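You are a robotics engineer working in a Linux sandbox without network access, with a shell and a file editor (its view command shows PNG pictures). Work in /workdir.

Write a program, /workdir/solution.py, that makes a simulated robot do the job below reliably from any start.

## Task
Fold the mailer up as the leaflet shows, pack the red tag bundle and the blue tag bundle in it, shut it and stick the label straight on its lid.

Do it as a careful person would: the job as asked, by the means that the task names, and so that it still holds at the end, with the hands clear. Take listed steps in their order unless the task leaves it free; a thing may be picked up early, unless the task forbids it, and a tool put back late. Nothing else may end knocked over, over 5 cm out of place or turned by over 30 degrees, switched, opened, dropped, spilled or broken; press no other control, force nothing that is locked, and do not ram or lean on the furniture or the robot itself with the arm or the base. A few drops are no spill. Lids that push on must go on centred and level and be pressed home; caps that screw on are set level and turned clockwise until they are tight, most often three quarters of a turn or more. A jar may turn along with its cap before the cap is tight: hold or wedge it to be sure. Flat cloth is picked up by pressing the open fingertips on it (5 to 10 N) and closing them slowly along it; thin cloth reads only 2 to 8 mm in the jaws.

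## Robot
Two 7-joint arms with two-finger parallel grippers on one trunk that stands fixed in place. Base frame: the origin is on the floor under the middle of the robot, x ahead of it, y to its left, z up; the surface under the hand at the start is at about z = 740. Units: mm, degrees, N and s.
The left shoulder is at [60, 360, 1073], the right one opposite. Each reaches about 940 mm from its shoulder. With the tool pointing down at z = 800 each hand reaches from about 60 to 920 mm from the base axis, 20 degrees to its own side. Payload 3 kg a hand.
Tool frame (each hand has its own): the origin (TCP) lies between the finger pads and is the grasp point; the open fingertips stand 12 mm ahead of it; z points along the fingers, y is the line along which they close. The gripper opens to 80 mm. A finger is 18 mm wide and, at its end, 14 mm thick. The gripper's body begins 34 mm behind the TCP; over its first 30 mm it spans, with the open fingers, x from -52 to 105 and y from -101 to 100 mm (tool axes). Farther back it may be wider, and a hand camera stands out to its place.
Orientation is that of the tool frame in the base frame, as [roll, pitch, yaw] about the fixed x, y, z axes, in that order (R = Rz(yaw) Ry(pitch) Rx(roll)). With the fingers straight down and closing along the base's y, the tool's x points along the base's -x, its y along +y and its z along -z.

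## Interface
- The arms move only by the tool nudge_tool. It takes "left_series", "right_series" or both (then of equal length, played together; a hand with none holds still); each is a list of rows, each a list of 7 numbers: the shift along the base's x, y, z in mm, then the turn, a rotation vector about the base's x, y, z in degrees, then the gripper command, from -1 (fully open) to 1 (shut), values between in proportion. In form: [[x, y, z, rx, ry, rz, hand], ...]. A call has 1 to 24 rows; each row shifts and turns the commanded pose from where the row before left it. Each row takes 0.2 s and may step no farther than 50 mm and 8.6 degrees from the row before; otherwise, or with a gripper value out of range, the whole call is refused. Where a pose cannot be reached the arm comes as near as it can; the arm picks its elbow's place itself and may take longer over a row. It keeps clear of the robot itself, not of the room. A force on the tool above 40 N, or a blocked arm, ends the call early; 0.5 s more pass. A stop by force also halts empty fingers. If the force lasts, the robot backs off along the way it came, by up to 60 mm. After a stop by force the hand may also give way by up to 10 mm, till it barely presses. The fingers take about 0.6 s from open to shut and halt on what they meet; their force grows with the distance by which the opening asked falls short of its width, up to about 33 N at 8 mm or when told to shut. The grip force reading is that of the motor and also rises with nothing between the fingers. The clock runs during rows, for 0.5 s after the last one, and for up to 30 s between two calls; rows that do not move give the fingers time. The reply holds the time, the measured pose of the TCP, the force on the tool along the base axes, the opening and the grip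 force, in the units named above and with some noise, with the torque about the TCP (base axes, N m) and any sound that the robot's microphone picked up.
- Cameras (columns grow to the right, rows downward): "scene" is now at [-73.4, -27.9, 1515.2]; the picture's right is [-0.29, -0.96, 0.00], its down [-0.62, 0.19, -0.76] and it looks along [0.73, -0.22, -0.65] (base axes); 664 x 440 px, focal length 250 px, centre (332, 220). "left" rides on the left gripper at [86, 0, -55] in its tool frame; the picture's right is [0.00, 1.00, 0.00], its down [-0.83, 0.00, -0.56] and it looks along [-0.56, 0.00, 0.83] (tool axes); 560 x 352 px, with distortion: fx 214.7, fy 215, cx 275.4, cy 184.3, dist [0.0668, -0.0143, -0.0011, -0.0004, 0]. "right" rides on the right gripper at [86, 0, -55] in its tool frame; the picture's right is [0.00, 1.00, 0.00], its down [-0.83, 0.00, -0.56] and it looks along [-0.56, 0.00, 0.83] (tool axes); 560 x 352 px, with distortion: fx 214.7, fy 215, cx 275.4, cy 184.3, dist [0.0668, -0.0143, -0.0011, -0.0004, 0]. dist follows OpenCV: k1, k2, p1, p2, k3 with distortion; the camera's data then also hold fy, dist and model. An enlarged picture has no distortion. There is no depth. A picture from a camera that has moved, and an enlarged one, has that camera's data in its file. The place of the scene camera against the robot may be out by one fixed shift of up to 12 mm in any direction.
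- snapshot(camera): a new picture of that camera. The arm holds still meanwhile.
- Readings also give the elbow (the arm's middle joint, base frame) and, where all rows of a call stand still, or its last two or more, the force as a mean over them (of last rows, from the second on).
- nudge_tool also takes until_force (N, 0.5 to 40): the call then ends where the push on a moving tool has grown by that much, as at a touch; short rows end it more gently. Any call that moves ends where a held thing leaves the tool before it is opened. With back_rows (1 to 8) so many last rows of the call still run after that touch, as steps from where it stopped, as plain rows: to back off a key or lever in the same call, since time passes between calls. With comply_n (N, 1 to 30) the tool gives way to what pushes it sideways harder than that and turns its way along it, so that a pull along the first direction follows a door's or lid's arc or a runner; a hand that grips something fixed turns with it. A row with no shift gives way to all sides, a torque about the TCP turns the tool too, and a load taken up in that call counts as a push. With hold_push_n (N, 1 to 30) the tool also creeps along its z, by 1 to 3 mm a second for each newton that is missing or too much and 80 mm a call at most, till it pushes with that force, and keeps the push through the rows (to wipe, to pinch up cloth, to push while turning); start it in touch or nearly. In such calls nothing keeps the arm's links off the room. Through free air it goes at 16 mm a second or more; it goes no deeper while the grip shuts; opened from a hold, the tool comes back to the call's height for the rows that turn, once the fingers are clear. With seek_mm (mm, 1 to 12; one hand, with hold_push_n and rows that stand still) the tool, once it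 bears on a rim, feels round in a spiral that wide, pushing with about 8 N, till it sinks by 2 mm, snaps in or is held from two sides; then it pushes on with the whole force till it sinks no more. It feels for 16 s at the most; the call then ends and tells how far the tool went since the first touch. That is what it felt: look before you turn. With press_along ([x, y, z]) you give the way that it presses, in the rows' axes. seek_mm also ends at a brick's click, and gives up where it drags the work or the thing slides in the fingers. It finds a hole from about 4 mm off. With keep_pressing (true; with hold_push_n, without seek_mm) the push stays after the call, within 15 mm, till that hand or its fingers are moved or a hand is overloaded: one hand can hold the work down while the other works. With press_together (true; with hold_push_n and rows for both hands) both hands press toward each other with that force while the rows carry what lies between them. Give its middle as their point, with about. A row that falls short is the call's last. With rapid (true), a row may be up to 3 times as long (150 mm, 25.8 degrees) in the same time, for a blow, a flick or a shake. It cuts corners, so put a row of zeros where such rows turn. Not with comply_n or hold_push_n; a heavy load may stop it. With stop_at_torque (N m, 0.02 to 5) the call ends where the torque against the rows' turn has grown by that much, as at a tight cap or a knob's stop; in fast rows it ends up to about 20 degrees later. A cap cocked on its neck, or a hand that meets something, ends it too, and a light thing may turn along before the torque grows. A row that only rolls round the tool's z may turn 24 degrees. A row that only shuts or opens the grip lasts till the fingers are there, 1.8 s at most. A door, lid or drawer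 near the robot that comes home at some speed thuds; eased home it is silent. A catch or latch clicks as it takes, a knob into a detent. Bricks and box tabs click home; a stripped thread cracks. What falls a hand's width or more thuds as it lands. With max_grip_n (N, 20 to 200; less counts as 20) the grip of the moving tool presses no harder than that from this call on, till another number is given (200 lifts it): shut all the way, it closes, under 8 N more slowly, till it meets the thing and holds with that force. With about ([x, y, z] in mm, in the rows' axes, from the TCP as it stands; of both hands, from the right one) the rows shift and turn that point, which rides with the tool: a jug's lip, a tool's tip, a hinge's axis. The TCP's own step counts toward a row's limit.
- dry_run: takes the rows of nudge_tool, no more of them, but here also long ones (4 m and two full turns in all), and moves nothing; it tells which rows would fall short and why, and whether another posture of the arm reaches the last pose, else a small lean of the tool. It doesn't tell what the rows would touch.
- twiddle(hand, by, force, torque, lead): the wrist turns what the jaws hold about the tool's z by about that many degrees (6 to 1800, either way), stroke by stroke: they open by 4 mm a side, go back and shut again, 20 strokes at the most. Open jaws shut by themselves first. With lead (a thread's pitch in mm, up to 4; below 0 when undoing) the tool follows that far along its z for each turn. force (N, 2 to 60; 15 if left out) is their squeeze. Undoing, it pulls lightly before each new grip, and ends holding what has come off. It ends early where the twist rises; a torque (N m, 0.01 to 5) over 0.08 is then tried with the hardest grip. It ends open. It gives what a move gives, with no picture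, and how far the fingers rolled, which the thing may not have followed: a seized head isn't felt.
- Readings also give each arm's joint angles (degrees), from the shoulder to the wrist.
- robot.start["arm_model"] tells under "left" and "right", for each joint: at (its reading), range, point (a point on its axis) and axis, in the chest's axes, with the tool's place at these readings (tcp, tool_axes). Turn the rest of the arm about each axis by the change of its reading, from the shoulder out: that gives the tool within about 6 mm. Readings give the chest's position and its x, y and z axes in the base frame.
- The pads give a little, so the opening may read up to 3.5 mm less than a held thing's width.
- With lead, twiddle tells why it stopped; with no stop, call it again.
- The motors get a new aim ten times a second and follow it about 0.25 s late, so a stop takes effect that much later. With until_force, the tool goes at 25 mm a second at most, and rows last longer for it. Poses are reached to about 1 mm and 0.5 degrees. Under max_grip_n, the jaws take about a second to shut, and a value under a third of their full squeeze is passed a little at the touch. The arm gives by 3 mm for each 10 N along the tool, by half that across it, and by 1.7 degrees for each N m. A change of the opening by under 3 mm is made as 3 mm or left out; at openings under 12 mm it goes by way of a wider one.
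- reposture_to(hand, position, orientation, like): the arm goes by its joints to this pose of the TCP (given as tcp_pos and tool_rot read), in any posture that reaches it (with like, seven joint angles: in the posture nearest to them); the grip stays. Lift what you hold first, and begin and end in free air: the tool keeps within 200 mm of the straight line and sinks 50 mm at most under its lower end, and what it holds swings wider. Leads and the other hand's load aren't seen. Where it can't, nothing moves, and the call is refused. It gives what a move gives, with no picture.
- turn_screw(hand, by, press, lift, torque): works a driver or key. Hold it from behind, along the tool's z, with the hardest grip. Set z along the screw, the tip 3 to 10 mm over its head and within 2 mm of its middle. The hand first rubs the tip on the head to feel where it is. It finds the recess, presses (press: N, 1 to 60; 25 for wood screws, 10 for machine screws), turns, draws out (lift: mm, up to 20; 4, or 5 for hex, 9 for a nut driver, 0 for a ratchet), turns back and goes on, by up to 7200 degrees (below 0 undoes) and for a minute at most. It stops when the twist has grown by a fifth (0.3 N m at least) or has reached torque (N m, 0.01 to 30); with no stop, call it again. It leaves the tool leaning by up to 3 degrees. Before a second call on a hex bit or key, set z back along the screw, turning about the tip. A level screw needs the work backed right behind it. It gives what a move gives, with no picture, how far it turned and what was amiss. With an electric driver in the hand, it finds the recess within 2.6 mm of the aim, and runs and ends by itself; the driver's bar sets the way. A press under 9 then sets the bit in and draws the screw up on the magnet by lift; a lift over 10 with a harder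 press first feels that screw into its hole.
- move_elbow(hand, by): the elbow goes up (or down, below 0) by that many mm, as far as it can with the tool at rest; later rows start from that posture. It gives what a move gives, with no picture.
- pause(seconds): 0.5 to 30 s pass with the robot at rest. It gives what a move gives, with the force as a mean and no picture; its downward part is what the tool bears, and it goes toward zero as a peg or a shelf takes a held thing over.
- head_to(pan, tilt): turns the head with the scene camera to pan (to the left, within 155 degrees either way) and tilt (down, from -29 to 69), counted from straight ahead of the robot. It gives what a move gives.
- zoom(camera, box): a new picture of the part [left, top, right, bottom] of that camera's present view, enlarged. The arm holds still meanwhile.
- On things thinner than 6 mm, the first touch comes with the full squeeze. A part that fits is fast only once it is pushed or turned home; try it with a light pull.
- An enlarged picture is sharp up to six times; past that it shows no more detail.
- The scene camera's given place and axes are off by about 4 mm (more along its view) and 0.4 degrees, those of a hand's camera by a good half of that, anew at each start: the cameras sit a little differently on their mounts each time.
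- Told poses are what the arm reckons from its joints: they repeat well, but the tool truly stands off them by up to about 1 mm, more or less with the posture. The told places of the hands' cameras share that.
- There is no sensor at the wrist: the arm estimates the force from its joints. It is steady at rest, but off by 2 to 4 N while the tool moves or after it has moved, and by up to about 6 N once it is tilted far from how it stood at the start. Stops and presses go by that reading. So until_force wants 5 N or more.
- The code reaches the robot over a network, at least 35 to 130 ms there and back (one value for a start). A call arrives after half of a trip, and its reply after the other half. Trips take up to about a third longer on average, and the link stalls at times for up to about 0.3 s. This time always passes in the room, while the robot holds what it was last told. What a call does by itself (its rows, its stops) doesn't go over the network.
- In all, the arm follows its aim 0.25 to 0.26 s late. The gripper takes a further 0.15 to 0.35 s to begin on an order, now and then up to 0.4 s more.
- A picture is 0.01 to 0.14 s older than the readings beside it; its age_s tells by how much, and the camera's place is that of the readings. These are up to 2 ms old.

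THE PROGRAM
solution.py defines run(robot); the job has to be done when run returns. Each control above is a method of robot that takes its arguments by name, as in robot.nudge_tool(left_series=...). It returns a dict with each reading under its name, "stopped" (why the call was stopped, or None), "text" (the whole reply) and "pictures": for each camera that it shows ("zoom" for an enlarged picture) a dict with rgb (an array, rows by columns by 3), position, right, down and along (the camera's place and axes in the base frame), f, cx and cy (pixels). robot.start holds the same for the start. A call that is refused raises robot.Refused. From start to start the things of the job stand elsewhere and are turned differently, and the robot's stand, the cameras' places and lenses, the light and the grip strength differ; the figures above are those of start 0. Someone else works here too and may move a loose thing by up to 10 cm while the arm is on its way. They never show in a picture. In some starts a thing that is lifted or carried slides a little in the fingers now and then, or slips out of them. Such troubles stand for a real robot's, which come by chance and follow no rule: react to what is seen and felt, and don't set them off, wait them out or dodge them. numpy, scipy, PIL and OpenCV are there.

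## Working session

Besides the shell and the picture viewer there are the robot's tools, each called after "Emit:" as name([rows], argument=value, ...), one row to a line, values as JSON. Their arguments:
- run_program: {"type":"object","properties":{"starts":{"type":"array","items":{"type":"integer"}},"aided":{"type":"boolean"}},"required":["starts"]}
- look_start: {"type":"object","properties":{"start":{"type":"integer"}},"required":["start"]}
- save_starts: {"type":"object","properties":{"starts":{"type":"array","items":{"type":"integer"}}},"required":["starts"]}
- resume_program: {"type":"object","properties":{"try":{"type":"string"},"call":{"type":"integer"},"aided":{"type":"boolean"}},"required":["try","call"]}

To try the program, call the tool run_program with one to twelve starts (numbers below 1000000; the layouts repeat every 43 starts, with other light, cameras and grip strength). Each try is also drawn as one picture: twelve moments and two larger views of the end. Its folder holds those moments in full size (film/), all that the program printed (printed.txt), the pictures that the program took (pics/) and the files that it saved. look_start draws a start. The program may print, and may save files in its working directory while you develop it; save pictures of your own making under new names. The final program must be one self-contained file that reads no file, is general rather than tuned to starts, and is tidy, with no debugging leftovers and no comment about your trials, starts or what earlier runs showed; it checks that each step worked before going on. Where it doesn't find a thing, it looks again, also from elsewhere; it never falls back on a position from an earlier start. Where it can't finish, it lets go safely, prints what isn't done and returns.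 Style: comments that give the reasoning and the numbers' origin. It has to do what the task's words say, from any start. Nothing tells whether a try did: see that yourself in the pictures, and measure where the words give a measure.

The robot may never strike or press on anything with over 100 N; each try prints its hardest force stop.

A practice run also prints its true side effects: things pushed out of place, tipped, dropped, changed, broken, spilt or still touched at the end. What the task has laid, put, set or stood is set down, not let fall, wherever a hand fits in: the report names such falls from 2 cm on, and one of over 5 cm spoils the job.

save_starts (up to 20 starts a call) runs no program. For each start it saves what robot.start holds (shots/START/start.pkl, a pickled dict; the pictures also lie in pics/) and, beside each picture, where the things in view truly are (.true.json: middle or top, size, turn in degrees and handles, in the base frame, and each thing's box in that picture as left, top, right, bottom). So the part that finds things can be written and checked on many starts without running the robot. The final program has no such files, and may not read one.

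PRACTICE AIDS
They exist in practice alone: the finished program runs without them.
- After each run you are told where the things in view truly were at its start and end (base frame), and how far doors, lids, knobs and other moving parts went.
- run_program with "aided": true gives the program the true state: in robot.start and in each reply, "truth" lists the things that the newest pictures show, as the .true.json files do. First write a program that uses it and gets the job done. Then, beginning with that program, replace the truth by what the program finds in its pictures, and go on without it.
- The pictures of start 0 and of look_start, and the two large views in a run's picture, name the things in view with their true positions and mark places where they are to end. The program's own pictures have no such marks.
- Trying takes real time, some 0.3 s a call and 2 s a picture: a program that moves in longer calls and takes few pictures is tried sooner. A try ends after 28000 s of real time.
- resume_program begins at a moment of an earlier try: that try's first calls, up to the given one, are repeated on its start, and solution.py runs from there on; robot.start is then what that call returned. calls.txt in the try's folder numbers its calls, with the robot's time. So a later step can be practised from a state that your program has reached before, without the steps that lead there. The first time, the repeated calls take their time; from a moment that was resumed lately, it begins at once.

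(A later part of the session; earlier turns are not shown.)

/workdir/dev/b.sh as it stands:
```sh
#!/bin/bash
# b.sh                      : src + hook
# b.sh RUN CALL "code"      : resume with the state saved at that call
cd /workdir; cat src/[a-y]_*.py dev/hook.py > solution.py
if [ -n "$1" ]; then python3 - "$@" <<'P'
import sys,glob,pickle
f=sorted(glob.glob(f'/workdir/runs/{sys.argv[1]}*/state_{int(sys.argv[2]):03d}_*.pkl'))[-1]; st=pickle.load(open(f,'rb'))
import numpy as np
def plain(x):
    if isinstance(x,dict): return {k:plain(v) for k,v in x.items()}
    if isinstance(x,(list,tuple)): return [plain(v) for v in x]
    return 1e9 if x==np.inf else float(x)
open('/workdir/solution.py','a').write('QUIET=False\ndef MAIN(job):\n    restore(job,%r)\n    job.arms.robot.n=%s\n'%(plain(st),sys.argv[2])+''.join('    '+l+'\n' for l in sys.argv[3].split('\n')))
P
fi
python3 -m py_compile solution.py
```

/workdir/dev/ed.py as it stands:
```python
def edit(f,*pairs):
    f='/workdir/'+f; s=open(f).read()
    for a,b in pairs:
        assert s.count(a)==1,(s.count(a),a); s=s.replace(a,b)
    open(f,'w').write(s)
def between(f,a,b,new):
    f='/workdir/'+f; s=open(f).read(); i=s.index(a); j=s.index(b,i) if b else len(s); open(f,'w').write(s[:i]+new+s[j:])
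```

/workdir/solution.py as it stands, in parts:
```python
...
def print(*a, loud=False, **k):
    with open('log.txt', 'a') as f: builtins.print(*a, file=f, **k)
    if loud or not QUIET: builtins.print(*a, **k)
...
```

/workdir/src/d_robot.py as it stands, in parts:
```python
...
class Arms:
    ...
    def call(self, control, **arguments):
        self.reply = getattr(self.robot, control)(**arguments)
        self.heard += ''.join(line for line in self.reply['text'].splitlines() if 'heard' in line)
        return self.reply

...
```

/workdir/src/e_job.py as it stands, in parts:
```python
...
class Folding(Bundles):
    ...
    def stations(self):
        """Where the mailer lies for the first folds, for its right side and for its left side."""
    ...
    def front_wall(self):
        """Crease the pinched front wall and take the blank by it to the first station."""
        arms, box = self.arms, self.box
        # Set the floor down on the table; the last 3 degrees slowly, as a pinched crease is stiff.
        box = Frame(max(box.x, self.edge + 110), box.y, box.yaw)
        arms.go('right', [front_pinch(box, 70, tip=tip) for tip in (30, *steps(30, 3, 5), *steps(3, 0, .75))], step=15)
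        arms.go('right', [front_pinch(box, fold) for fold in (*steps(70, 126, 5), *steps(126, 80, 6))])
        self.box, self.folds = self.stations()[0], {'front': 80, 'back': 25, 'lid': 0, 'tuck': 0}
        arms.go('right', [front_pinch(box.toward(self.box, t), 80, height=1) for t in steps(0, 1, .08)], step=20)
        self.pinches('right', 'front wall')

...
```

```bash
cd /workdir; cat src/[a-y]_*.py > solution.py; python3 -m py_compile solution.py; python3 -c "
import pickle
L=pickle.load(open('dev/lay3.pkl','rb'))
print(type(L))
for k,v in (L.items() if isinstance(L,dict) else enumerate(L)): print(k,v)
"
```

```text
<class 'dict'>
0 {'edge': 385, 'leaf': (np.float64(862.95), np.float64(124.5), np.float64(5.710593137499643)), 'foot': np.float64(852.0), 'yp': 497}
1 {'edge': 435, 'leaf': (np.float64(924.9107142857143), np.float64(-247.5), np.float64(10.124671655397817)), 'foot': np.float64(894.0), 'yp': 347}
2 {'edge': 385, 'leaf': (np.float64(846.0428571428571), np.float64(-4.5), np.float64(-1.6365770416167182)), 'foot': np.float64(837.0), 'yp': 447}
3 {'edge': 385, 'leaf': (np.float64(849.7916666666666), np.float64(-88.5), np.float64(-2.650689683421822)), 'foot': np.float64(837.0), 'yp': 447}
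4 {'edge': 485, 'leaf': (np.float64(927.1127819548872), np.float64(-99.0), np.float64(6.434739151036719)), 'foot': np.float64(897.0), 'yp': 347}
5 {'edge': 385, 'leaf': (np.float64(821.2355769230769), np.float64(-145.5), np.float64(1.6523046776513075)), 'foot': np.float64(813.0), 'yp': 497}
6 {'edge': 285, 'leaf': (np.float64(776.8392857142857), np.float64(-219.0), np.float64(3.0664855011258934)), 'foot': np.float64(765.0), 'yp': 397}
7 {'edge': 335, 'leaf': (np.float64(799.8679245283018), np.float64(-180.0), np.float64(4.316027519865624)), 'foot': np.float64(783.0), 'yp': 447}
8 {'edge': 285, 'leaf': (np.float64(783.0), np.float64(30.0), np.float64(0.0)), 'foot': np.float64(780.0), 'yp': 497}
9 {'edge': 435, 'leaf': (np.float64(874.2142857142857), np.float64(-55.5), np.float64(-2.7263109939062655)), 'foot': np.float64(867.0), 'yp': 397}
10 {'edge': 435, 'leaf': (np.float64(908.22), np.float64(-85.5), np.float64(2.2906100426385296)), 'foot': np.float64(897.0), 'yp': 397}
11 {'edge': 385, 'leaf': (np.float64(852.3214285714286), np.float64(-232.5), np.float64(4.085616779974877)), 'foot': np.float64(840.0), 'yp': 347}
12 {'edge': 485, 'leaf': (np.float64(955.796875), np.float64(-58.5), np.float64(10.042023635529512)), 'foot': np.float64(921.0), 'yp': 447}
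13 {'edge': 485, 'leaf': (np.float64(957.6), np.float64(-183.0), np.float64(-5.710593137499643)), 'foot': np.float64(939.0), 'yp': 347}
14 {'edge': 385, 'leaf': (np.float64(863.1578947368421), np.float64(42.0), np.float64(-5.013113755035807)), 'foot': np.float64(840.0), 'yp': 397}
15 {'edge': 335, 'leaf': (np.float64(788.4473684210526), np.float64(-21.0), np.float64(6.505626645683681)), 'foot': np.float64(762.0), 'yp': 447}
16 {'edge': 335, 'leaf': (np.float64(790.1012658227849), np.float64(-85.5), np.float64(-4.343239951689387)), 'foot': np.float64(777.0), 'yp': 397}
17 {'edge': 485, 'leaf': (np.float64(933.4897959183673), np.float64(-259.5), np.float64(2.33730585912382)), 'foot': np.float64(924.0), 'yp': 347}
18 {'edge': 385, 'leaf': (np.float64(841.8), np.float64(-30.0), np.float64(-11.309932474020215)), 'foot': np.float64(777.0), 'yp': 497}
19 {'edge': 385, 'leaf': (np.float64(826.5714285714286), np.float64(-28.5), np.float64(3.632950739488207)), 'foot': np.float64(810.0), 'yp': 447}
20 {'edge': 385, 'leaf': (np.float64(860.3513513513514), np.float64(81.0), np.float64(-6.1701750950296095)), 'foot': np.float64(822.0), 'yp': 447}
21 {'edge': 385, 'leaf': (np.float64(839.0652173913044), np.float64(16.5), np.float64(-6.886427331431988)), 'foot': np.float64(798.0), 'yp': 497}
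22 {'edge': 285, 'leaf': (np.float64(767.4), np.float64(-178.5), np.float64(-3.2704879231835653)), 'foot': np.float64(756.0), 'yp': 397}
23 {'edge': 435, 'leaf': (np.float64(902.8571428571429), np.float64(-24.0), np.float64(1.3639275316029187)), 'foot': np.float64(897.0), 'yp': 497}
24 {'edge': 435, 'leaf': (880, -100, 0), 'foot': 880, 'yp': 447}
25 {'edge': 485, 'leaf': (np.float64(936.1458333333334), np.float64(-102.0), np.float64(4.368277434588386)), 'foot': np.float64(918.0), 'yp': 497}
26 {'edge': 385, 'leaf': (np.float64(853.0909090909091), np.float64(-58.5), np.float64(6.225829064425769)), 'foot': np.float64(831.0), 'yp': 397}
27 {'edge': 285, 'leaf': (np.float64(736.65), np.float64(232.5), np.float64(2.4540316745270756)), 'foot': np.float64(726.0), 'yp': 397}
28 {'edge': 335, 'leaf': (np.float64(797.8295454545455), np.float64(-40.5), np.float64(-1.3019526725788753)), 'foot': np.float64(792.0), 'yp': 447}
29 {'edge': 435, 'leaf': (np.float64(904.5616438356165), np.float64(31.5), np.float64(1.5693548047489851)), 'foot': np.float64(897.0), 'yp': 447}
30 {'edge': 185, 'leaf': (np.float64(672.87), np.float64(7.5), np.float64(-1.1457628381751035)), 'foot': np.float64(666.0), 'yp': 447}
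31 {'edge': 385, 'leaf': (np.float64(852.0), np.float64(45.0), np.float64(-8.36588612403259)), 'foot': np.float64(819.0), 'yp': 497}
32 {'edge': 435, 'leaf': (np.float64(900.0), np.float64(-114.0), np.float64(-0.0)), 'foot': np.float64(897.0), 'yp': 397}
33 {'edge': 385, 'leaf': (np.float64(854.5909090909091), np.float64(-106.5), np.float64(-5.194428907734806)), 'foot': np.float64(834.0), 'yp': 497}
34 {'edge': 335, 'leaf': (np.float64(843.4239130434783), np.float64(58.5), np.float64(-3.7313969991604465)), 'foot': np.float64(828.0), 'yp': 497}
35 {'edge': 435, 'leaf': (np.float64(900.2068965517242), np.float64(99.0), np.float64(1.9749340108819766)), 'foot': np.float64(894.0), 'yp': 447}
36 {'edge': 435, 'leaf': (np.float64(923.776119402985), np.float64(-123.0), np.float64(-3.416588191771344)), 'foot': np.float64(909.0), 'yp': 397}
37 {'edge': 435, 'leaf': (np.float64(888.7764705882353), np.float64(-9.0), np.float64(0.6740368979845053)), 'foot': np.float64(885.0), 'yp': 497}
38 {'edge': 285, 'leaf': (np.float64(770.6086956521739), np.float64(-75.0), np.float64(1.2453642667683473)), 'foot': np.float64(762.0), 'yp': 397}
39 {'edge': 335, 'leaf': (np.float64(797.4473684210526), np.float64(-133.5), np.float64(-3.01278750418334)), 'foot': np.float64(786.0), 'yp': 347}
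40 {'edge': 285, 'leaf': (np.float64(747.25), np.float64(-102.0), np.float64(11.195111426299977)), 'foot': np.float64(708.0), 'yp': 397}
41 {'edge': 335, 'leaf': (np.float64(812.6727272727272), np.float64(-27.0), np.float64(1.041626676009974)), 'foot': np.float64(807.0), 'yp': 497}
42 {'edge': 335, 'leaf': (np.float64(808.6027397260274), np.float64(6.0), np.float64(0.3924307093408702)), 'foot': np.float64(804.0), 'yp': 497}
```

Emit:
run_program(starts=[52])

```text
start 52: the program ran to its end; ended at 725 s after 337 calls; force stops 0; side effects: none; picture: runs/138_start52/film.png
truly, at the start (base frame, mm): mailer middle [561.0, -146.0, 741.0], turned -88.0 degrees; red tag bundle middle [630.0, 182.0, 748.0], turned -117.0 degrees; mailer inside top [565.0, -145.0, 743.0], turned -88.0 degrees; blue tag bundle middle [755.0, 133.0, 748.0], turned -159.0 degrees; label middle [728.0, -439.0, 815.0], turned -119.0 degrees; mailer right front ear middle [483.0, -257.0, 741.0], turned to -0.0 degrees (shut 90.0, open 0.0); mailer right inner wall middle [567.0, -326.0, 741.0], turned to 0.0 degrees (shut 90.0, open 0.0); mailer right wall top middle [566.0, -294.0, 741.0], turned to 0.0 degrees (shut 90.0, open 0.0); mailer right outer wall middle [565.0, -263.0, 741.0], turned to -0.0 degrees (shut 90.0, open 0.0); head plate middle [640.0, 397.0, 758.0], turned 0.0 degrees; mailer front wall middle [479.0, -148.0, 741.0], turned to 0.0 degrees (shut 90.0, open 0.0); mailer left inner wall middle [555.0, 34.0, 741.0], turned to 0.0 degrees (shut 90.0, open 0.0); mailer right back ear middle [646.0, -252.0, 741.0], turned to 0.0 degrees (shut 90.0, open 0.0); plate rest middle [640.0, 436.0, 746.0], turned -90.0 degrees; mailer left wall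 top middle [556.0, 3.0, 741.0], turned to 0.0 degrees (shut 90.0, open 0.0); stripper plate middle [640.0, 475.0, 756.0], turned 0.0 degrees
truly, at the end (base frame, mm): mailer middle [604.0, -58.0, 741.0], turned -109.0 degrees; red tag bundle middle [599.0, -88.0, 751.0], turned -20.0 degrees; mailer inside top [608.0, -59.0, 743.0], turned -109.0 degrees; blue tag bundle middle [619.0, -30.0, 751.0], turned 162.0 degrees; label middle [597.0, -75.0, 798.0], turned -109.0 degrees; hole punch middle [585.0, 570.0, 770.0], turned -90.0 degrees; hole punch middle [630.0, 570.0, 770.0], turned -90.0 degrees; stripper plate middle [640.0, 475.0, 756.0], turned 0.0 degrees; head plate middle [640.0, 397.0, 758.0], turned 0.0 degrees; plate rest middle [640.0, 436.0, 746.0], turned -90.0 degrees; hole punch middle [675.0, 570.0, 770.0], turned -90.0 degrees; mailer right wall top middle [576.0, -138.0, 799.0], turned to 88.2 degrees (shut 90.0, open 0.0); punch block middle [675.0, 570.0, 762.0], turned -90.0 degrees; stop pin middle [720.0, 570.0, 788.0], turned -90.0 degrees; mailer right outer wall middle [575.0, -142.0, 770.0], turned to 89.5 degrees (shut 90.0, open 0.0); mailer right front ear middle [547.0, -128.0, 769.0], turned to 89.5 degrees (shut 90.0, open 0.0)
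truly, parts that move: mailer right front ear turns from 90 (shut) to 0 (open) degrees: -0 at the start, -58.2 to 141.3 on the way, 89.5 at the end; mailer right inner wall turns from 90 (shut) to 0 (open) degrees: 0 at the start, 0 to 107.8 on the way, 91.1 at the end; mailer right wall top turns from 90 (shut) to 0 (open) degrees: 0 at the start, -0.1 to 97.7 on the way, 88.2 at the end; mailer right outer wall turns from 90 (shut) to 0 (open) degrees: -0 at the start, -0 to 90.4 on the way, 89.5 at the end; mailer front wall turns from 90 (shut) to 0 (open) degrees: 0 at the start, 0 to 157.3 on the way, 89.4 at the end; mailer left inner wall turns from 90 (shut) to 0 (open) degrees: 0 at the start, 0 to 108.9 on the way, 90.6 at the end; mailer right back ear turns from 90 (shut) to 0 (open) degrees: 0 at the start, -8 to 128.2 on the way, 89.5 at the end; mailer left wall top turns from 90 (shut) to 0 (open) degrees: 0 at the start, 0 to 99.5 on the way, 88.6 at the end
```

View /workdir/runs/138_start52/film.png

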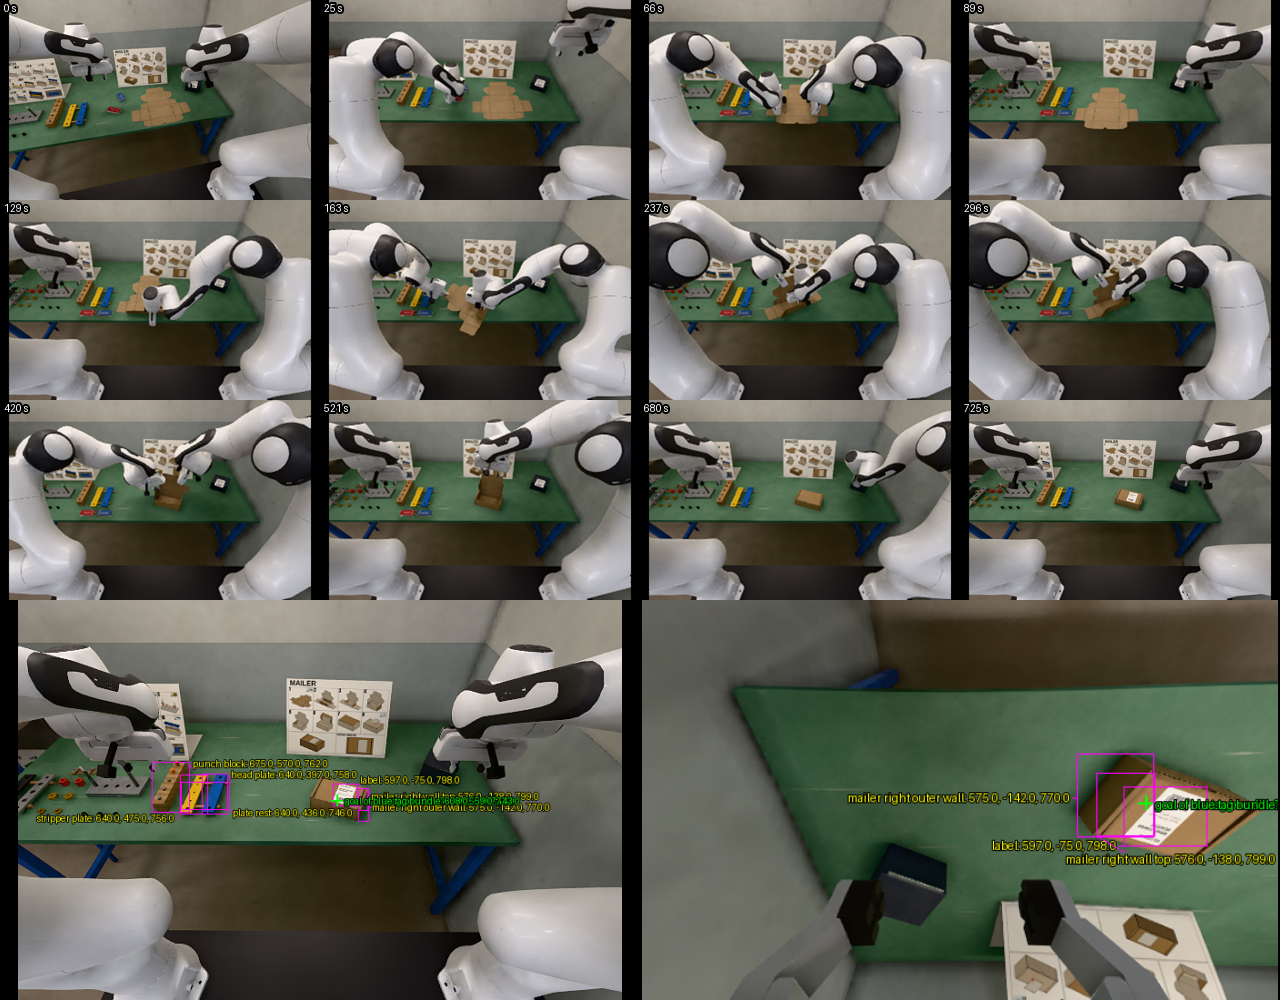

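```bash
cd /workdir; cat runs/138_start52/printed.txt; cp solution.py dev/fallback_138.py; ls runs/137_start33 | tr '\n' ' '; cat runs/137_start33/log.txt | tail -20
```

```text
calls.txt film film.png log.txt p_end_left.png p_end_right.png p_end_scene.png pics printed.txt solution.py state_009_survey.pkl state_015_take_bundle.pkl state_028_take_bundle.pkl state_038_take_bundle.pkl state_042_park_bundles.pkl state_045_follow_blank.pkl state_052_follow_blank.pkl state_055_follow_blank.pkl state_062_follow_blank.pkl state_065_follow_blank.pkl state_072_follow_blank.pkl state_075_follow_blank.pkl state_082_follow_blank.pkl state_085_follow_blank.pkl state_092_bring_to_edge.pkl state_092_follow_blank.pkl state_103_calibrate.pkl state_108_unmoved.pkl state_116_get_hold.pkl state_116_hook_front.pkl state_120_front_wall.pkl state_123_measure.pkl state_125_take_lid.pkl   85 follow_blank (477.4, 37.6) turned -84.2 d1 1.6,-0.6,0.2
  92 follow_blank (470.4, 102.1) turned -95.7 d2 1.1,-0.2,0.7
92 bring_to_edge
103 calibrate 0.6,-1.4,0.5 [ 0.   1.  -5.9 -0.1  0.2  0. ] [-2.6 -0.2  1.9  0.1 -0.1 -0. ] [0. 0. 0. 0. 0. 0.]
  108 unmoved l True
116 hook_front
116 get_hold
   !119 ['stopped in row 13 (right hand): the arm was blocked; the commanded pose is now the measured one']
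120 front_wall
  123 measure l err -1.9,0.3,0.4 n203 b0.01 B~22 | BW=23 FW=80
125 take_lid
   !126 ['stopped in row 2 (right hand): the arm was blocked (forearm on something outside); the commanded pose is now the measure']
   !127 ['stopped in row 3 (right hand): the arm was blocked (forearm on something outside); the commanded pose is now the measure']
   !128 ['stopped in row 4 (right hand): the arm was blocked (forearm on something outside); the commanded pose is now the measure']
TROUBLE 128 the right hand stopped: stopped in row 4 (right hand): the arm was blocked (forearm on something outside); the commanded pose is now the measured one [('crease_front', 1111)]
left [-50.8 233.3  89. ] [-0.7  2.3  1.1] 2.6 [ 10.  31. -12. 122.  72.  70. -70.]
right [ 47.8 -64.2  47.9] [ 0.5 -0.2 -0.3] 30.4 [-31.  53.  54. 123. -69.  31. -87.]
BW=26 FW=60 TF=8
BW=26 FW=60 TF=8
BW=26 FW=60 TF=8
```

```bash
cd /workdir; cat >> dev/hook.py <<'E'
def trace_elbow(job, hand='right'):
    f = job.arms.call
    def w(control, **k):
        r = f(control, **k); print('  E', job.arms.robot.n, control[:5], np.round(r[hand + '_elbow']), np.round(r[hand + '_joint angles']), np.round(r[hand + '_tcp_pos'])); return r
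    job.arms.call = w
E
dev/b.sh 137_start33 103 "trace_elbow(job)
job.hook_front()
go_on(job,'front_wall','crease_front')"; cat dev/kin.py | head -60
```

```text
class Arm:
    def __init__(s,m):
        s.at=np.array(m['at']); s.lim=np.array(m['range']); s.pt=np.array(m['point'])+[0,0,1073]; s.ax=np.array(m['axis']); s.ax/=np.linalg.norm(s.ax,axis=1)[:,None]
        s.tcp=np.array(m['tcp'])+[0,0,1073]; s.R0=np.array(m['tool_axes']).T
    def fk(s,q):
        R=np.eye(3); t=np.zeros(3); P=[]; A=[]
        for p,a,d in zip(s.pt,s.ax,np.radians(q-s.at)):
            P.append(R@p+t); A.append(R@a)
            K=np.array([[0,-a[2],a[1]],[a[2],0,-a[0]],[-a[1],a[0],0]]); Q=np.eye(3)+np.sin(d)*K+(1-np.cos(d))*K@K
            t=t+R@(p-Q@p); R=R@Q
        return R@s.tcp+t,R@s.R0,np.array(P),np.array(A)
    def ik(s,q,p,R,pull=None,n=60):
        q=np.array(q,float)
        for _ in range(n):
            p0,R0,P,A=s.fk(q); e=np.r_[(p-p0)/300,Rot.from_matrix(R@R0.T).as_rotvec()]
            J=np.vstack([np.cross(A,p0-P).T/300,A.T]); Ji=J.T@np.linalg.inv(J@J.T+1e-4*np.eye(6))
            dq=Ji@e
            if pull is not None: dq+=(np.eye(7)-Ji@J)@np.radians(pull-q)*.3
            dq*=min(1,.2/max(abs(dq).max(),1e-9)); q=np.clip(q+np.degrees(dq),*s.lim.T)
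            if abs(dq).max()<2e-4: break
        return q,np.linalg.norm(e)*300
    def follow(s,q,poses,step=30,turn=6):
        p0,R0,_,_=s.fk(q); out=[]
        for p,R,*_ in poses:
            v=Rot.from_matrix(R@R0.T).as_rotvec(); n=max(1,math.ceil(np.linalg.norm(p-p0)/step),math.ceil(np.degrees(np.linalg.norm(v))/turn))
            for k in range(1,n+1): q,e=s.ik(q,p0+(p-p0)*k/n,Rot.from_rotvec(v*k/n).as_matrix()@R0)
            p0,R0=p,R; out.append((q,e))
        return out
```

Emit:
resume_program(try="runs/137_start33", call=103, aided=true)

```text
start 33: the program ran to its end; ended at 199 s after 28 calls; force stops 0; side effects: order box front is still touched; order box flap is still touched; picture: runs/139_start33/film.png
truly, at the start (base frame, mm): mailer middle [642.0, 30.0, 741.0], turned 157.0 degrees; red tag bundle middle [541.0, 202.0, 748.0], turned -155.0 degrees; mailer inside top [641.0, 26.0, 743.0], turned 157.0 degrees; blue tag bundle middle [670.0, 255.0, 748.0], turned 73.0 degrees; label middle [650.0, -345.0, 815.0], turned -120.0 degrees; label feeder middle [685.0, -365.0, 777.0], turned -120.0 degrees; head plate middle [590.0, 497.0, 758.0], turned 0.0 degrees; mailer tuck flap middle [547.0, -191.0, 741.0], turned to -0.0 degrees (shut 90.0, open 0.0); mailer left lid wing middle [667.0, -160.0, 741.0], turned to 0.0 degrees (shut 90.0, open 0.0); mailer lid middle [578.0, -120.0, 741.0], turned to -0.0 degrees (shut 90.0, open 0.0); plate rest middle [590.0, 536.0, 746.0], turned -90.0 degrees; mailer right front ear middle [575.0, 147.0, 741.0], turned to -0.0 degrees (shut 90.0, open 0.0); stripper plate middle [590.0, 575.0, 756.0], turned 0.0 degrees; mailer left back ear middle [710.0, -88.0, 741.0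], turned to 0.0 degrees (shut 90.0, open 0.0); mailer back wall middle [610.0, -46.0, 741.0], turned to -0.0 degrees (shut 90.0, open 0.0); mailer right lid wing middle [488.0, -82.0, 741.0], turned to 0.0 degrees (shut 90.0, open 0.0)
truly, at the end (base frame, mm): mailer middle [525.0, 3.0, 744.0], turned -22.0 degrees; red tag bundle middle [445.0, 490.0, 748.0], turned 90.0 degrees; mailer inside top [527.0, 7.0, 746.0], turned -22.0 degrees; blue tag bundle middle [444.0, 381.0, 748.0], turned 90.0 degrees; label middle [650.0, -345.0, 815.0], turned -120.0 degrees; mailer tuck flap middle [608.0, 209.0, 822.0], turned to 7.4 degrees (shut 90.0, open 0.0); mailer front wall middle [501.0, -58.0, 772.0], turned to 61.3 degrees (shut 90.0, open 0.0); mailer right front ear middle [602.0, -98.0, 771.0], turned to 0.1 degrees (shut 90.0, open 0.0); mailer lid middle [583.0, 146.0, 786.0], turned to 2.4 degrees (shut 90.0, open 0.0); mailer right outer wall middle [634.0, -41.0, 744.0], turned to 0.4 degrees (shut 90.0, open 0.0); mailer left lid wing middle [492.0, 183.0, 786.0], turned to 0.1 degrees (shut 90.0, open 0.0); mailer right wall top middle [664.0, -52.0, 745.0], turned to 0.1 degrees (shut 90.0, open 0.0); mailer right inner wall middle [693.0, -64.0, 745.0], turned to -0.0 degrees (shut 90.0, open 0.0); mailer back wall middle [555.0, 78.0, 753.0], turned to 25.7 degrees (shut 90.0, open 0.0); mailer right back ear middle [656.0, 36.0, 752.0], turned to 0.0 degrees (shut 90.0, open 0.0); mailer left front ear middle [400.0, -17.0, 771.0], turned to 0.1 degrees (shut 90.0, open 0.0)
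truly, parts that move: mailer tuck flap turns from 90 (shut) to 0 (open) degrees: -0 at the start, -0 to 8.7 on the way, 7.4 at the end; mailer left lid wing turns from 90 (shut) to 0 (open) degrees: 0 at the start, 0 to 0.1 on the way, 0.1 at the end; mailer lid turns from 90 (shut) to 0 (open) degrees: -0 at the start, -0.4 to 2.4 on the way, 2.4 at the end; mailer right front ear turns from 90 (shut) to 0 (open) degrees: -0 at the start, -0 to 0.1 on the way, 0.1 at the end; mailer left back ear turns from 90 (shut) to 0 (open) degrees: 0 at the start, -0.1 to 0 on the way, -0.1 at the end; mailer back wall turns from 90 (shut) to 0 (open) degrees: -0 at the start, -0 to 56.1 on the way, 25.7 at the end; mailer right lid wing turns from 90 (shut) to 0 (open) degrees: 0 at the start, 0 to 0.1 on the way, 0.1 at the end; mailer left outer wall turns from 90 (shut) to 0 (open) degrees: -0 at the start, -0 to 0.2 on the way, 0.1 at the end
12 nudge [ 266. -306. 1321.] [ -4.  31.  56. 128. -80.  46.  24.] [439.  55. 872.]
  E 113 pause [ 266. -306. 1321.] [ -4.  31.  56. 128. -80.  46.  24.] [439.  55. 872.]
  E 114 nudge [ 274. -291. 1310.] [  1.  33.  53. 130. -85.  47.  32.] [406.  58. 838.]
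  E 115 nudge [ 274. -291. 1309.] [  1.  33.  53. 130. -85.  47.  32.] [406.  58. 838.]
  E 116 repos [ 275. -291. 1309.] [  1.  34.  53. 130. -85.  47.  32.] [406.  58. 838.]
116 hook_front
  E 117 nudge [ 315. -291. 1266.] [  2.  43.  48. 124. -85.  44.  27.] [428.  58. 786.]
  E 118 nudge [ 328. -312. 1253.] [ -3.  46.  51. 121. -73.  43.  13.] [436.  57. 788.]
   !119 ['stopped in row 13 (right hand): the arm was blocked (forearm on something outside); the commanded pose is now the measur']
  E 119 nudge [ 338. -449. 1220.] [-31.  54.  57. 122. -71.  37. -84.] [547. -74. 789.]
  E 120 nudge [ 338. -450. 1219.] [-32.  55.  57. 122. -70.  37. -87.] [550. -73. 790.]
120 front_wall elbow (-450, 120)
  E 121 repos [ 338. -450. 1218.] [-32.  55.  57. 122. -70.  37. -86.] [550. -73. 790.]
  E 122 nudge [ 338. -450. 1218.] [-32.  55.  57. 122. -70.  37. -86.] [550. -73. 790.]
  123 measure l err -4.9,1.3,0.1 n182 b0.00 B~20 | BW=24 FW=78
  E 124 nudge [ 338. -450. 1218.] [-32.  55.  57. 122. -70.  37. -87.] [550. -73. 790.]
  E 125 nudge [ 338. -450. 1218.] [-32.  55.  57. 122. -70.  37. -86.] [550. -73. 790.]
125 take_lid elbow (-450, 121)
   !126 ['stopped in row 2 (right hand): the arm was blocked (forearm on something outside); the commanded pose is now the measure']
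  E 126 nudge [ 338. -450. 1219.] [-32.  55.  57. 122. -70.  37. -86.] [549. -72. 791.]
   !127 ['stopped in row 3 (right hand): the arm was blocked (forearm on something outside); the commanded pose is now the measure']
  E 127 nudge [ 338. -449. 1219.] [-31.  55.  57. 122. -71.  36. -86.] [549. -73. 790.]
   !128 ['stopped in row 4 (right hand): the arm was blocked (forearm on something outside); the commanded pose is now the measure']
  E 128 nudge [ 338. -449. 1219.] [-31.  55.  57. 122. -70.  37. -87.] [548. -73. 789.]
TROUBLE 128 the right hand stopped: stopped in row 4 (right hand): the arm was blocked (forearm on something outside); the commanded pose is now the measured one [('go_on', 1679), ('crease_front', 1111)]
left [-51.6 234.1  89.4] [-1.4 -0.1  0.9] 2.6 [ 10.  31. -12. 122.  72.  70. -70.]
right [ 43.4 -61.   49.4] [-0.2  0.2 -0.1] 30.4 [-31.  55.  57. 122. -70.  37. -87.]
BW=26 FW=61 TF=7
BW=26 FW=61 TF=7
BW=26 FW=61 TF=7
```

```bash
cd /workdir; python3 - <<'E'
import sys; sys.path.insert(0,'dev')
from ed import *
edit('src/e_job.py',("""        self.box, self.folds = self.stations()[0], {'front': 80, 'back': 25, 'lid': 0, 'tuck': 0}
""","""        self.box, self.folds = self.stations()[0], {'front': 80, 'back': 25, 'lid': 0, 'tuck': 0}
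        arms.call('move_elbow', hand='right', by=45)      # or it would swing out to the room's wall on the way
"""))
E
dev/b.sh 137_start33 116 "trace_elbow(job)
go_on(job,'front_wall','back_wall')"
```

```text
(no output)
```

Emit:
resume_program(try="runs/137_start33", call=116, aided=true)

```text
start 33: the program ran to its end; ended at 251 s after 33 calls; force stops 0; side effects: order box flap is still touched; picture: runs/140_start33/film.png
truly, at the start (base frame, mm): mailer middle [642.0, 30.0, 741.0], turned 157.0 degrees; red tag bundle middle [541.0, 202.0, 748.0], turned -155.0 degrees; mailer inside top [641.0, 26.0, 743.0], turned 157.0 degrees; blue tag bundle middle [670.0, 255.0, 748.0], turned 73.0 degrees; label middle [650.0, -345.0, 815.0], turned -120.0 degrees; label feeder middle [685.0, -365.0, 777.0], turned -120.0 degrees; head plate middle [590.0, 497.0, 758.0], turned 0.0 degrees; mailer tuck flap middle [547.0, -191.0, 741.0], turned to -0.0 degrees (shut 90.0, open 0.0); mailer left lid wing middle [667.0, -160.0, 741.0], turned to 0.0 degrees (shut 90.0, open 0.0); mailer lid middle [578.0, -120.0, 741.0], turned to -0.0 degrees (shut 90.0, open 0.0); plate rest middle [590.0, 536.0, 746.0], turned -90.0 degrees; mailer right front ear middle [575.0, 147.0, 741.0], turned to -0.0 degrees (shut 90.0, open 0.0); stripper plate middle [590.0, 575.0, 756.0], turned 0.0 degrees; mailer left back ear middle [710.0, -88.0, 741.0], turned to 0.0 degrees (shut 90.0, open 0.0); mailer back wall middle [610.0, -46.0, 741.0], turned to -0.0 degrees (shut 90.0, open 0.0); mailer right lid wing middle [488.0, -82.0, 741.0], turned to 0.0 degrees (shut 90.0, open 0.0)
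truly, at the end (base frame, mm): mailer middle [589.0, 86.0, 742.0], turned -62.0 degrees; red tag bundle middle [445.0, 490.0, 748.0], turned 90.0 degrees; mailer inside top [593.0, 87.0, 743.0], turned -62.0 degrees; blue tag bundle middle [444.0, 381.0, 748.0], turned 90.0 degrees; label middle [650.0, -345.0, 815.0], turned -120.0 degrees; mailer right inner wall middle [674.0, -73.0, 742.0], turned to 0.0 degrees (shut 90.0, open 0.0); mailer right wall top middle [659.0, -46.0, 742.0], turned to -0.0 degrees (shut 90.0, open 0.0); mailer tuck flap middle [635.0, 110.0, 928.0], turned to -0.8 degrees (shut 90.0, open 0.0); mailer right outer wall middle [644.0, -18.0, 742.0], turned to 0.0 degrees (shut 90.0, open 0.0); mailer right back ear middle [689.0, 16.0, 769.0], turned to -1.2 degrees (shut 90.0, open 0.0); mailer right front ear middle [580.0, -39.0, 768.0], turned to -27.4 degrees (shut 90.0, open 0.0); mailer left lid wing middle [591.0, 197.0, 852.0], turned to 0.1 degrees (shut 90.0, open 0.0); mailer lid middle [637.0, 111.0, 851.0], turned to 3.8 degrees (shut 90.0, open 0.0); mailer right lid wing middle [683.0, 25.0, 852.0], turned to 0.1 degrees (shut 90.0, open 0.0); mailer back wall middle [638.0, 111.0, 770.0], turned to 88.2 degrees (shut 90.0, open 0.0); mailer left back ear middle [587.0, 207.0, 769.0], turned to -1.2 degrees (shut 90.0, open 0.0)
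truly, parts that move: mailer tuck flap turns from 90 (shut) to 0 (open) degrees: -0 at the start, -17.1 to 8.8 on the way, -0.8 at the end; mailer left lid wing turns from 90 (shut) to 0 (open) degrees: 0 at the start, 0 to 0.1 on the way, 0.1 at the end; mailer lid turns from 90 (shut) to 0 (open) degrees: -0 at the start, -0.9 to 15.7 on the way, 3.8 at the end; mailer right front ear turns from 90 (shut) to 0 (open) degrees: -0 at the start, -58.6 to 0.1 on the way, -27.4 at the end; mailer left back ear turns from 90 (shut) to 0 (open) degrees: 0 at the start, -1.2 to 0 on the way, -1.2 at the end; mailer back wall turns from 90 (shut) to 0 (open) degrees: -0 at the start, -0 to 88.3 on the way, 88.2 at the end; mailer right lid wing turns from 90 (shut) to 0 (open) degrees: 0 at the start, 0 to 0.1 on the way, 0.1 at the end; mailer left inner wall turns from 90 (shut) to 0 (open) degrees: 0 at the start, 0 to 0 on the way, 0 at the end
] [551. -77. 789.]
  E 122 nudge [ 323. -393. 1264.] [-20.  43.  44. 124. -53.  25. -95.] [551. -77. 790.]
  123 measure l err -2.2,0.7,0.2 n206 b0.00 B~22 | BW=23 FW=80
  E 124 nudge [ 323. -393. 1264.] [-20.  43.  44. 124. -53.  25. -95.] [551. -77. 790.]
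  E 125 nudge [ 323. -393. 1264.] [-20.  43.  44. 124. -53.  25. -95.] [551. -77. 790.]
125 take_lid
  E 126 nudge [ 311. -359. 1282.] [-13.  39.  45. 127. -51.  35. -87.] [490. -50. 791.]
  E 127 nudge [ 333. -329. 1250.] [ -5.  46.  43. 116. -51.  40. -87.] [511.  -0. 777.]
  E 128 nudge [ 334. -327. 1248.] [ -5.  46.  43. 115. -51.  40. -87.] [512.   2. 776.]
  E 129 pause [ 334. -327. 1247.] [ -5.  46.  43. 115. -51.  40. -86.] [513.   2. 774.]
  E 130 nudge [ 335. -325. 1246.] [ -4.  47.  42. 115. -51.  40. -86.] [513.   3. 773.]
  E 131 pause [ 336. -325. 1245.] [ -4.  47.  42. 115. -51.  40. -86.] [513.   4. 772.]
  E 132 nudge [ 336. -324. 1244.] [ -4.  47.  42. 114. -51.  40. -86.] [514.   5. 771.]
  E 133 pause [ 337. -323. 1242.] [ -4.  47.  42. 114. -51.  40. -86.] [514.   6. 768.]
  E 134 nudge [ 326. -379. 1262.] [-16.  43.  43. 120. -50.  33. -96.] [556. -74. 789.]
  E 135 nudge [ 325. -378. 1263.] [-16.  43.  43. 120. -50.  33. -96.] [556. -74. 789.]
135 crease_front
  E 136 nudge [ 325. -378. 1263.] [-16.  43.  43. 120. -50.  34. -96.] [556. -74. 788.]
  E 137 nudge [ 330. -307. 1249.] [  1.  45.  36. 109. -45.  36. -53.] [563.  11. 789.]
  E 138 pause [ 330. -307. 1249.] [  1.  45.  36. 109. -45.  36. -53.] [563.  11. 789.]
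  E 139 nudge [ 330. -307. 1249.] [  1.  45.  36. 109. -45.  36. -53.] [563.  11. 790.]
  E 140 nudge [ 313. -316. 1275.] [ -2.  40.  40. 112. -41.  39. -55.] [561.   9. 833.]
  E 141 nudge [ 326. -349. 1263.] [ -9.  43.  41.  95. -33.  55. -74.] [675. -77. 891.]
  142 measure r err -0.9,-2.6,0.1 n231 b0.00 RFE~-26 LFE~-28 | BW=70 L=7 RFE=-27 TF=5
  E 143 nudge [ 362. -337. 1196.] [ -4.  55.  34.  92. -40.  46. -70.] [675. -74. 764.]
  E 144 nudge [ 364. -337. 1191.] [ -4.  56.  34.  92. -41.  45. -70.] [674. -75. 756.]
  E 145 nudge [ 364. -336. 1191.] [ -4.  56.  34.  92. -41.  45. -70.] [675. -74. 756.]
  E 146 pause [ 364. -336. 1191.] [ -4.  56.  34.  92. -41.  45. -70.] [675. -74. 756.]
  E 147 nudge [ 364. -336. 1191.] [ -4.  56.  34.  92. -41.  45. -70.] [675. -74. 756.]
  E 148 nudge [ 364. -336. 1191.] [ -4.  56.  34.  92. -41.  45. -70.] [675. -74. 756.]
  E 149 nudge [ 360. -339. 1201.] [ -5.  54.  34.  93. -40.  45. -71.] [674. -74. 770.]
149 back_wall
```

```bash
cd /workdir; cat runs/137_start1/log.txt | cut -c1-190 | sed -n 1,200p | grep -v follow_blank
```

```text
9 survey edge 437 leaf 891 m:-9.5,-18.7,-0.4 l:-9.8,-23.7,-0.0 r:10.2,12.0,0.2 b:12.7,4.8,0.6
  15 take_bundle b -3.8,-1.6,0.4 w37.4
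  25 take_bundle r 0.8,-1.3,0.5 w37.4
29 park_bundles
53 bring_to_edge
64 calibrate -1.2,-0.5,-0.2 [1.8 0.9 1.  0.2 0.  0.7] [ 0.9 -0.6 -1.3 -0.3 -0.1 -0.1] [0. 0. 0. 0. 0. 0.]
  69 unmoved l True
77 hook_front
77 get_hold
80 front_wall
  83 measure l err -0.8,1.5,-0.4 n193 b0.00 B~22 | BW=24 FW=79
85 take_lid
95 crease_front
  102 measure r err -0.4,0.9,-0.5 n147 b0.00 RFE~-27 LFE~-30 | BW=68 L=8 RFE=-28 TF=7
109 back_wall
  111 measure r err -1.1,1.2,-0.0 n202 b0.00  | BW=89 RFE=-28
  126 measure r err -1.5,0.9,-0.0 n211 b0.00 RBE~74 RFE~85 | BW=87 RBE=75 RFE=78
126 ears r
  135 measure r err -1.7,1.2,-0.1 n172 b0.00 RO~43 | BW=87 L=3 RBE=82 RFE=78 ROW=42
135 raise_side r
   !143 ['heard: click, click']
144 roll_side r
  150 measure r err -1.7,0.9,-0.3 n229 b0.00  | BW=88 FW=88 RBE=89 RFE=89 RIW=90 ROW=90 RWT=90
  153 unmoved r True
154 take_tuck r
154 change_sides
  156 measure l err -1.9,-1.1,-0.4 n201 b0.00  | LFE=-28 RBE=90 RWT=90
  171 measure l err -3.1,-1.8,-0.5 n220 b0.00 LBE~72 LFE~85 | LBE=78 LFE=86 RBE=90 RWT=90
171 ears l
  180 measure l err -2.6,-1.0,-0.4 n171 b0.01 LO~46 | BW=89 LFE=86 LOW=45 L=3 RBE=90 RWT=90
180 raise_side l
   !186 ['stopped in row 5 (left hand): the held thing left the tool; the commanded pose is now the measured one']
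   !188 ['stopped in row 5 (left hand): the held thing left the tool; the commanded pose is now the measured one']
   !189 ['stopped in row 12 (left hand): the held thing left the tool; the commanded pose is now the measured one']
   !190 ['stopped in row 12 (left hand): the held thing left the tool; the commanded pose is now the measured one']
   !193 ['stopped in row 10 (left hand): the held thing left the tool; the commanded pose is now the measured one']
   !194 ['stopped in row 11 (left hand): the held thing left the tool; the commanded pose is now the measured one']
   !196 ['heard: click, click']
197 roll_side l
  200 measure l err -1.3,-1.5,-0.1 n165 b0.00  | LBE=90 LFE=90 LIW=91 LOW=90 LWT=88 RBE=90 RWT=90
206 wing l
  210 unmoved l True
211 take_tuck l
  213 measure r err -0.7,1.0,-0.7 n170 b0.00  | LBE=90 LLW=90 LWT=88 RBE=90 RFE=90 RIW=90 ROW=90 RWT=90
219 wing r
220 wings
  224 measure r err -0.5,-0.6,-0.5 n196 b0.00 RW~88 LW~89 L~1 | BW=90 FW=90 LIW=91 LLW=90 LWT=88 RIW=90 RLW=87 ROW=90 RWT=90
225 put_back
225 set_wings
  228 unmoved r True
229 anchor
238 crease_tuck q [ -4. -21.   2. 148.   1.  54.  -2.]
  244 take_bundle r 2.4,-0.1,-0.4 w38.9
  247 measure l err -0.2,-0.5,-0.0 n142 b0.00  | FW=90 LFE=90 LIW=91 LWT=88 L=-12 RBE=90 RFE=90 RIW=90 RLW=87 ROW=90 RWT=90
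252 pack r
  254 measure l err -1.0,-0.6,-0.2 n216 b0.00  | BW=91 FW=90 LIW=91 LLW=90 LOW=90 LWT=88 L=-12 RIW=90 RLW=87 RWT=90 TF=58
  261 take_bundle b -3.7,1.1,-0.8 w37.4
  264 measure l err 0.4,-1.0,-0.4 n144 b0.00  | FW=90 LBE=90 LFE=90 LIW=91 LLW=90 LOW=90 LWT=88 L=-12 RFE=90 RIW=90 RWT=90
269 pack b
  271 measure l err -0.6,-0.1,-0.6 n230 b0.00  | BW=90 FW=90 LIW=91 LLW=89 LWT=88 L=-13 RIW=90 RLW=87 ROW=90 RWT=90 TF=58
271 fill
  275 measure r err -0.2,-0.6,-0.6 n274 b0.00 RW~87 LW~89 L~-15 | BW=90 FW=90 LIW=91 LLW=89 LWT=88 L=-13 RIW=90 RLW=87 ROW=90 RWT=90 TF=58
276 put_back
276 set_wings
  279 unmoved r True
280 anchor
   !284 ['stopped in row 13 (right hand): the held thing left the tool; the commanded pose is now the measured one']
   !285 ['stopped in row 3 (right hand): the held thing left the tool; the commanded pose is now the measured one']
   !286 ['stopped in row 5 (right hand): the held thing left the tool; the commanded pose is now the measured one']
295 shut 90
306 take_label q [-27.  16.  18. 130. -93.  32.  13.]
  309 measure l err -1.4,-1.9,-0.6 n207 b0.00  | BW=91 FW=89 LWT=88 L=91 RBE=90 RFE=90 RIW=90 RLW=89 ROW=90 RWT=90 TF=88
310 bring_label
315 stick_label
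  325 measure r err -1.0,0.3,-0.3 n204 b0.00  | BW=91 FW=89 LWT=88 L=92 RBE=90 RFE=90 RIW=90 RLW=89 ROW=90 RWT=90 TF=88
326 smooth_label
END lid 91.5 label 21.8,1.8,-0.3 [796.0, 800.0]
```

```bash
cd /workdir; cat dev/load.py; cat dev/ed.py; sed -n 1,60p dev/chk.py; head -5 runs/137_start1/calls.txt
```

```text
import sys,time; sys.path.insert(0,'/workdir/dev')
from util import *
import glob
for _f in sorted(glob.glob('/workdir/src/[a-y]_*.py')): exec(compile(open(_f).read(),_f,'exec'))
np.set_printoptions(precision=2,suppress=True,linewidth=170)
def draw(view,shape,frame,folds={},col=(255,0,255),im=None,k=1):
    im=cv2.resize(view.data['rgb'],None,fx=k,fy=k,interpolation=cv2.INTER_CUBIC) if im is None else im
    for u in view.project(shape.place(shape.border,frame,folds)):
        if abs(u).max()<3000: cv2.circle(im,tuple(np.round((u+.5)*k-.5).astype(int).tolist()),0,col,-1)
    return im
def sheet(ims,cols,name='/workdir/t.png'):
    h=max(i.shape[0] for i in ims); w=max(i.shape[1] for i in ims); W=np.zeros((h*((len(ims)+cols-1)//cols),w*cols,3),np.uint8)
    for k,i in enumerate(ims): W[h*(k//cols):h*(k//cols)+i.shape[0],w*(k%cols):w*(k%cols)+i.shape[1]]=i
    Image.fromarray(W).save(name)
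def pic(run,n,cam=None):
    import glob,json
    from PIL import Image
    f=sorted(glob.glob(f'/workdir/runs/{run}*/pics/{n:03d}_{cam or "*"}.png'))[0]; d=json.load(open(f[:-3]+'json')); d['rgb']=np.array(Image.open(f).convert('RGB'))
    for k in('position','right','down','along'): d[k]=np.array(d[k],float)
    return d
def state(run,call):
    import pickle
    return pickle.load(open(sorted(glob.glob(f'/workdir/runs/{run}*/state_{call:03d}_*'))[-1],'rb'))
def view_of(run,n,s):
    import os
    f=sorted(glob.glob(f'/workdir/runs/{run}*/pics/{n:03d}_*.png'))[0]; cam=os.path.basename(f)[4:-4]
    return View(pic(run,n),np.array(s['mounts'].get(cam,np.zeros(6))))
def edit(f,*pairs):
    f='/workdir/'+f; s=open(f).read()
    for a,b in pairs:
        assert s.count(a)==1,(s.count(a),a); s=s.replace(a,b)
    open(f,'w').write(s)
def between(f,a,b,new):
    f='/workdir/'+f; s=open(f).read(); i=s.index(a); j=s.index(b,i) if b else len(s); open(f,'w').write(s[:i]+new+s[j:])
"""Offline clearance check: python3 dev/chk.py starts [V=1]"""
import sys,os,pickle
exec(open('/workdir/dev/load.py').read())
exec(open('/workdir/dev/fake.py').read().replace('class Refused','class Refused'))
def boxd(Q,lo,hi):
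    d=np.maximum(np.array(lo)-Q,Q-np.array(hi)); return np.linalg.norm(np.maximum(d,0),axis=-1)+np.minimum(d.max(-1),0)
LAY=pickle.load(open('/workdir/dev/lay3.pkl','rb'))
class F2(Fake):
    parked=0
    def reset(s): super().reset(); s.log.update(feeder=999,leaf=999,plate=999,bundle=999)
    def watch(s):
        super().watch(); L=s.log; lay=s.lay
        for h in ARM:
            c=spheres(h,s.q[h],s.w[h]); P=c[:,:3]; r=c[:,3]
            L['feeder']=min(L['feeder'],(boxd(lay['feeder'].to_own(P),(-60,-59,0),(60,59,75))-r).min())
            L['plate']=min(L['plate'],(boxd(P,(lay['edge']+108,lay['yp']-35,740),(lay['edge']+302,lay['yp']+110,765))-r).min())
            Q=lay['leaf'].to_own(P); u=Q[:,0]*cos(20)-Q[:,2]*sin(20); v=Q[:,0]*sin(20)+Q[:,2]*cos(20)
            L['leaf']=min(L['leaf'],(boxd(np.c_[u,Q[:,1],v],(0,-210,0),(150,210,282))-r).min())
            if getattr(s,'job',0) and s.parked:
                for b in s.job.bundles.values(): L['bundle']=min(L['bundle'],(boxd(b.to_own(P),(-46,-20,0),(46,20,17))-r).min())
        L['wall']=min(999,*[(c[:,1]-c[:,3]).min()-(lay['yp']-1067) for c in [spheres('right',s.q['right'],s.w['right'])]],L.get('w2',999)); L['w2']=L['wall']
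    def report(s,tag):
        L=s.log; o=[]
        if L['gap'][0]<36: o.append('gap %.0f %s'%L['gap'])
        for h in ARM:
            if L[h][0]<8 and L[h][1]<8: o.append('%s %.0f@%d'%(h[0],*L[h]))
        for k,lim in(('feeder',15),('leaf',20),('plate',5),('wall',20),('low',10),('bundle',10)):
            if L[k]<lim: o.append('%s %.0f'%(k,L[k]))
        if L['err']>1: o.append('err %.0f'%L['err'])
        if VERB: print(tag,o,'gap %.0f'%L['gap'][0],*[str(s.q[h].round().astype(int).tolist()).replace(' ','') for h in ARM])
        elif o: s.out.append(tag+':'+','.join(o))
        s.reset()
    def reply(s):
        r=super().reply()
        if getattr(s,'bundle',0) and s.w['left']<5: r['left_gripper_width']=39
        r['chest position']=[0,0,1073]; r['text']='heard: click, click'
        return r
    def nudge_tool(s,**k):
        if 'max_grip_n' in k: s.bundle=k['max_grip_n']<100
        return super().nudge_tool(**k)
def check(st):
    T=truth(st); lay=LAY[st]; fr=lambda n:Frame(*T[n]['centre'][:2],T[n]['yaw'])
    lay=dict(lay,feeder=Frame(*fr('label')(0,40)[:2],fr('label').yaw),leaf=Frame(*lay['leaf']))
    S=start(st); rb=F2({h:S[h+'_joint angles'] for h in ARM}); rb.lay=lay; rb.out=[]
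    class J(Job):
        def survey(j):
            for h in HANDS: j.rest(h,460)
            j.edge=lay['edge']; j.leaflet=lay['foot']; j.box=fr('mailer'); j.label=fr('label'); j.bundles={c:fr(c+' tag bundle') for c in('red','blue')}
            j.arms.look=lambda c:None; next(j.hand_views()); rb.job=j
        def follow_blank(j): return 0
        def in_hand(j,*a): pass
        def measure(j,*a,**k): pass
        def see_label_near(j,*a,**k): pass
    g=Job.run.__globals__
    job=J(rb); g['see_label']=lambda v:job.label; g['see_bundles']=lambda v,c,e:[job.bundles[c]]
    class FakeFit:
        def __init__(f,views,shape,frame,*a,**k): f.frame=frame; f.support=999; f.bare=0; f.mounts={}
    g['Fit']=FakeFit
    def wrapm(n):
        f=getattr(job,n)
1 2.3 s reposture_to
2 3.8 s reposture_to
3 5.0 s head_to
4 5.1 s snapshot
5 5.3 s zoom
```

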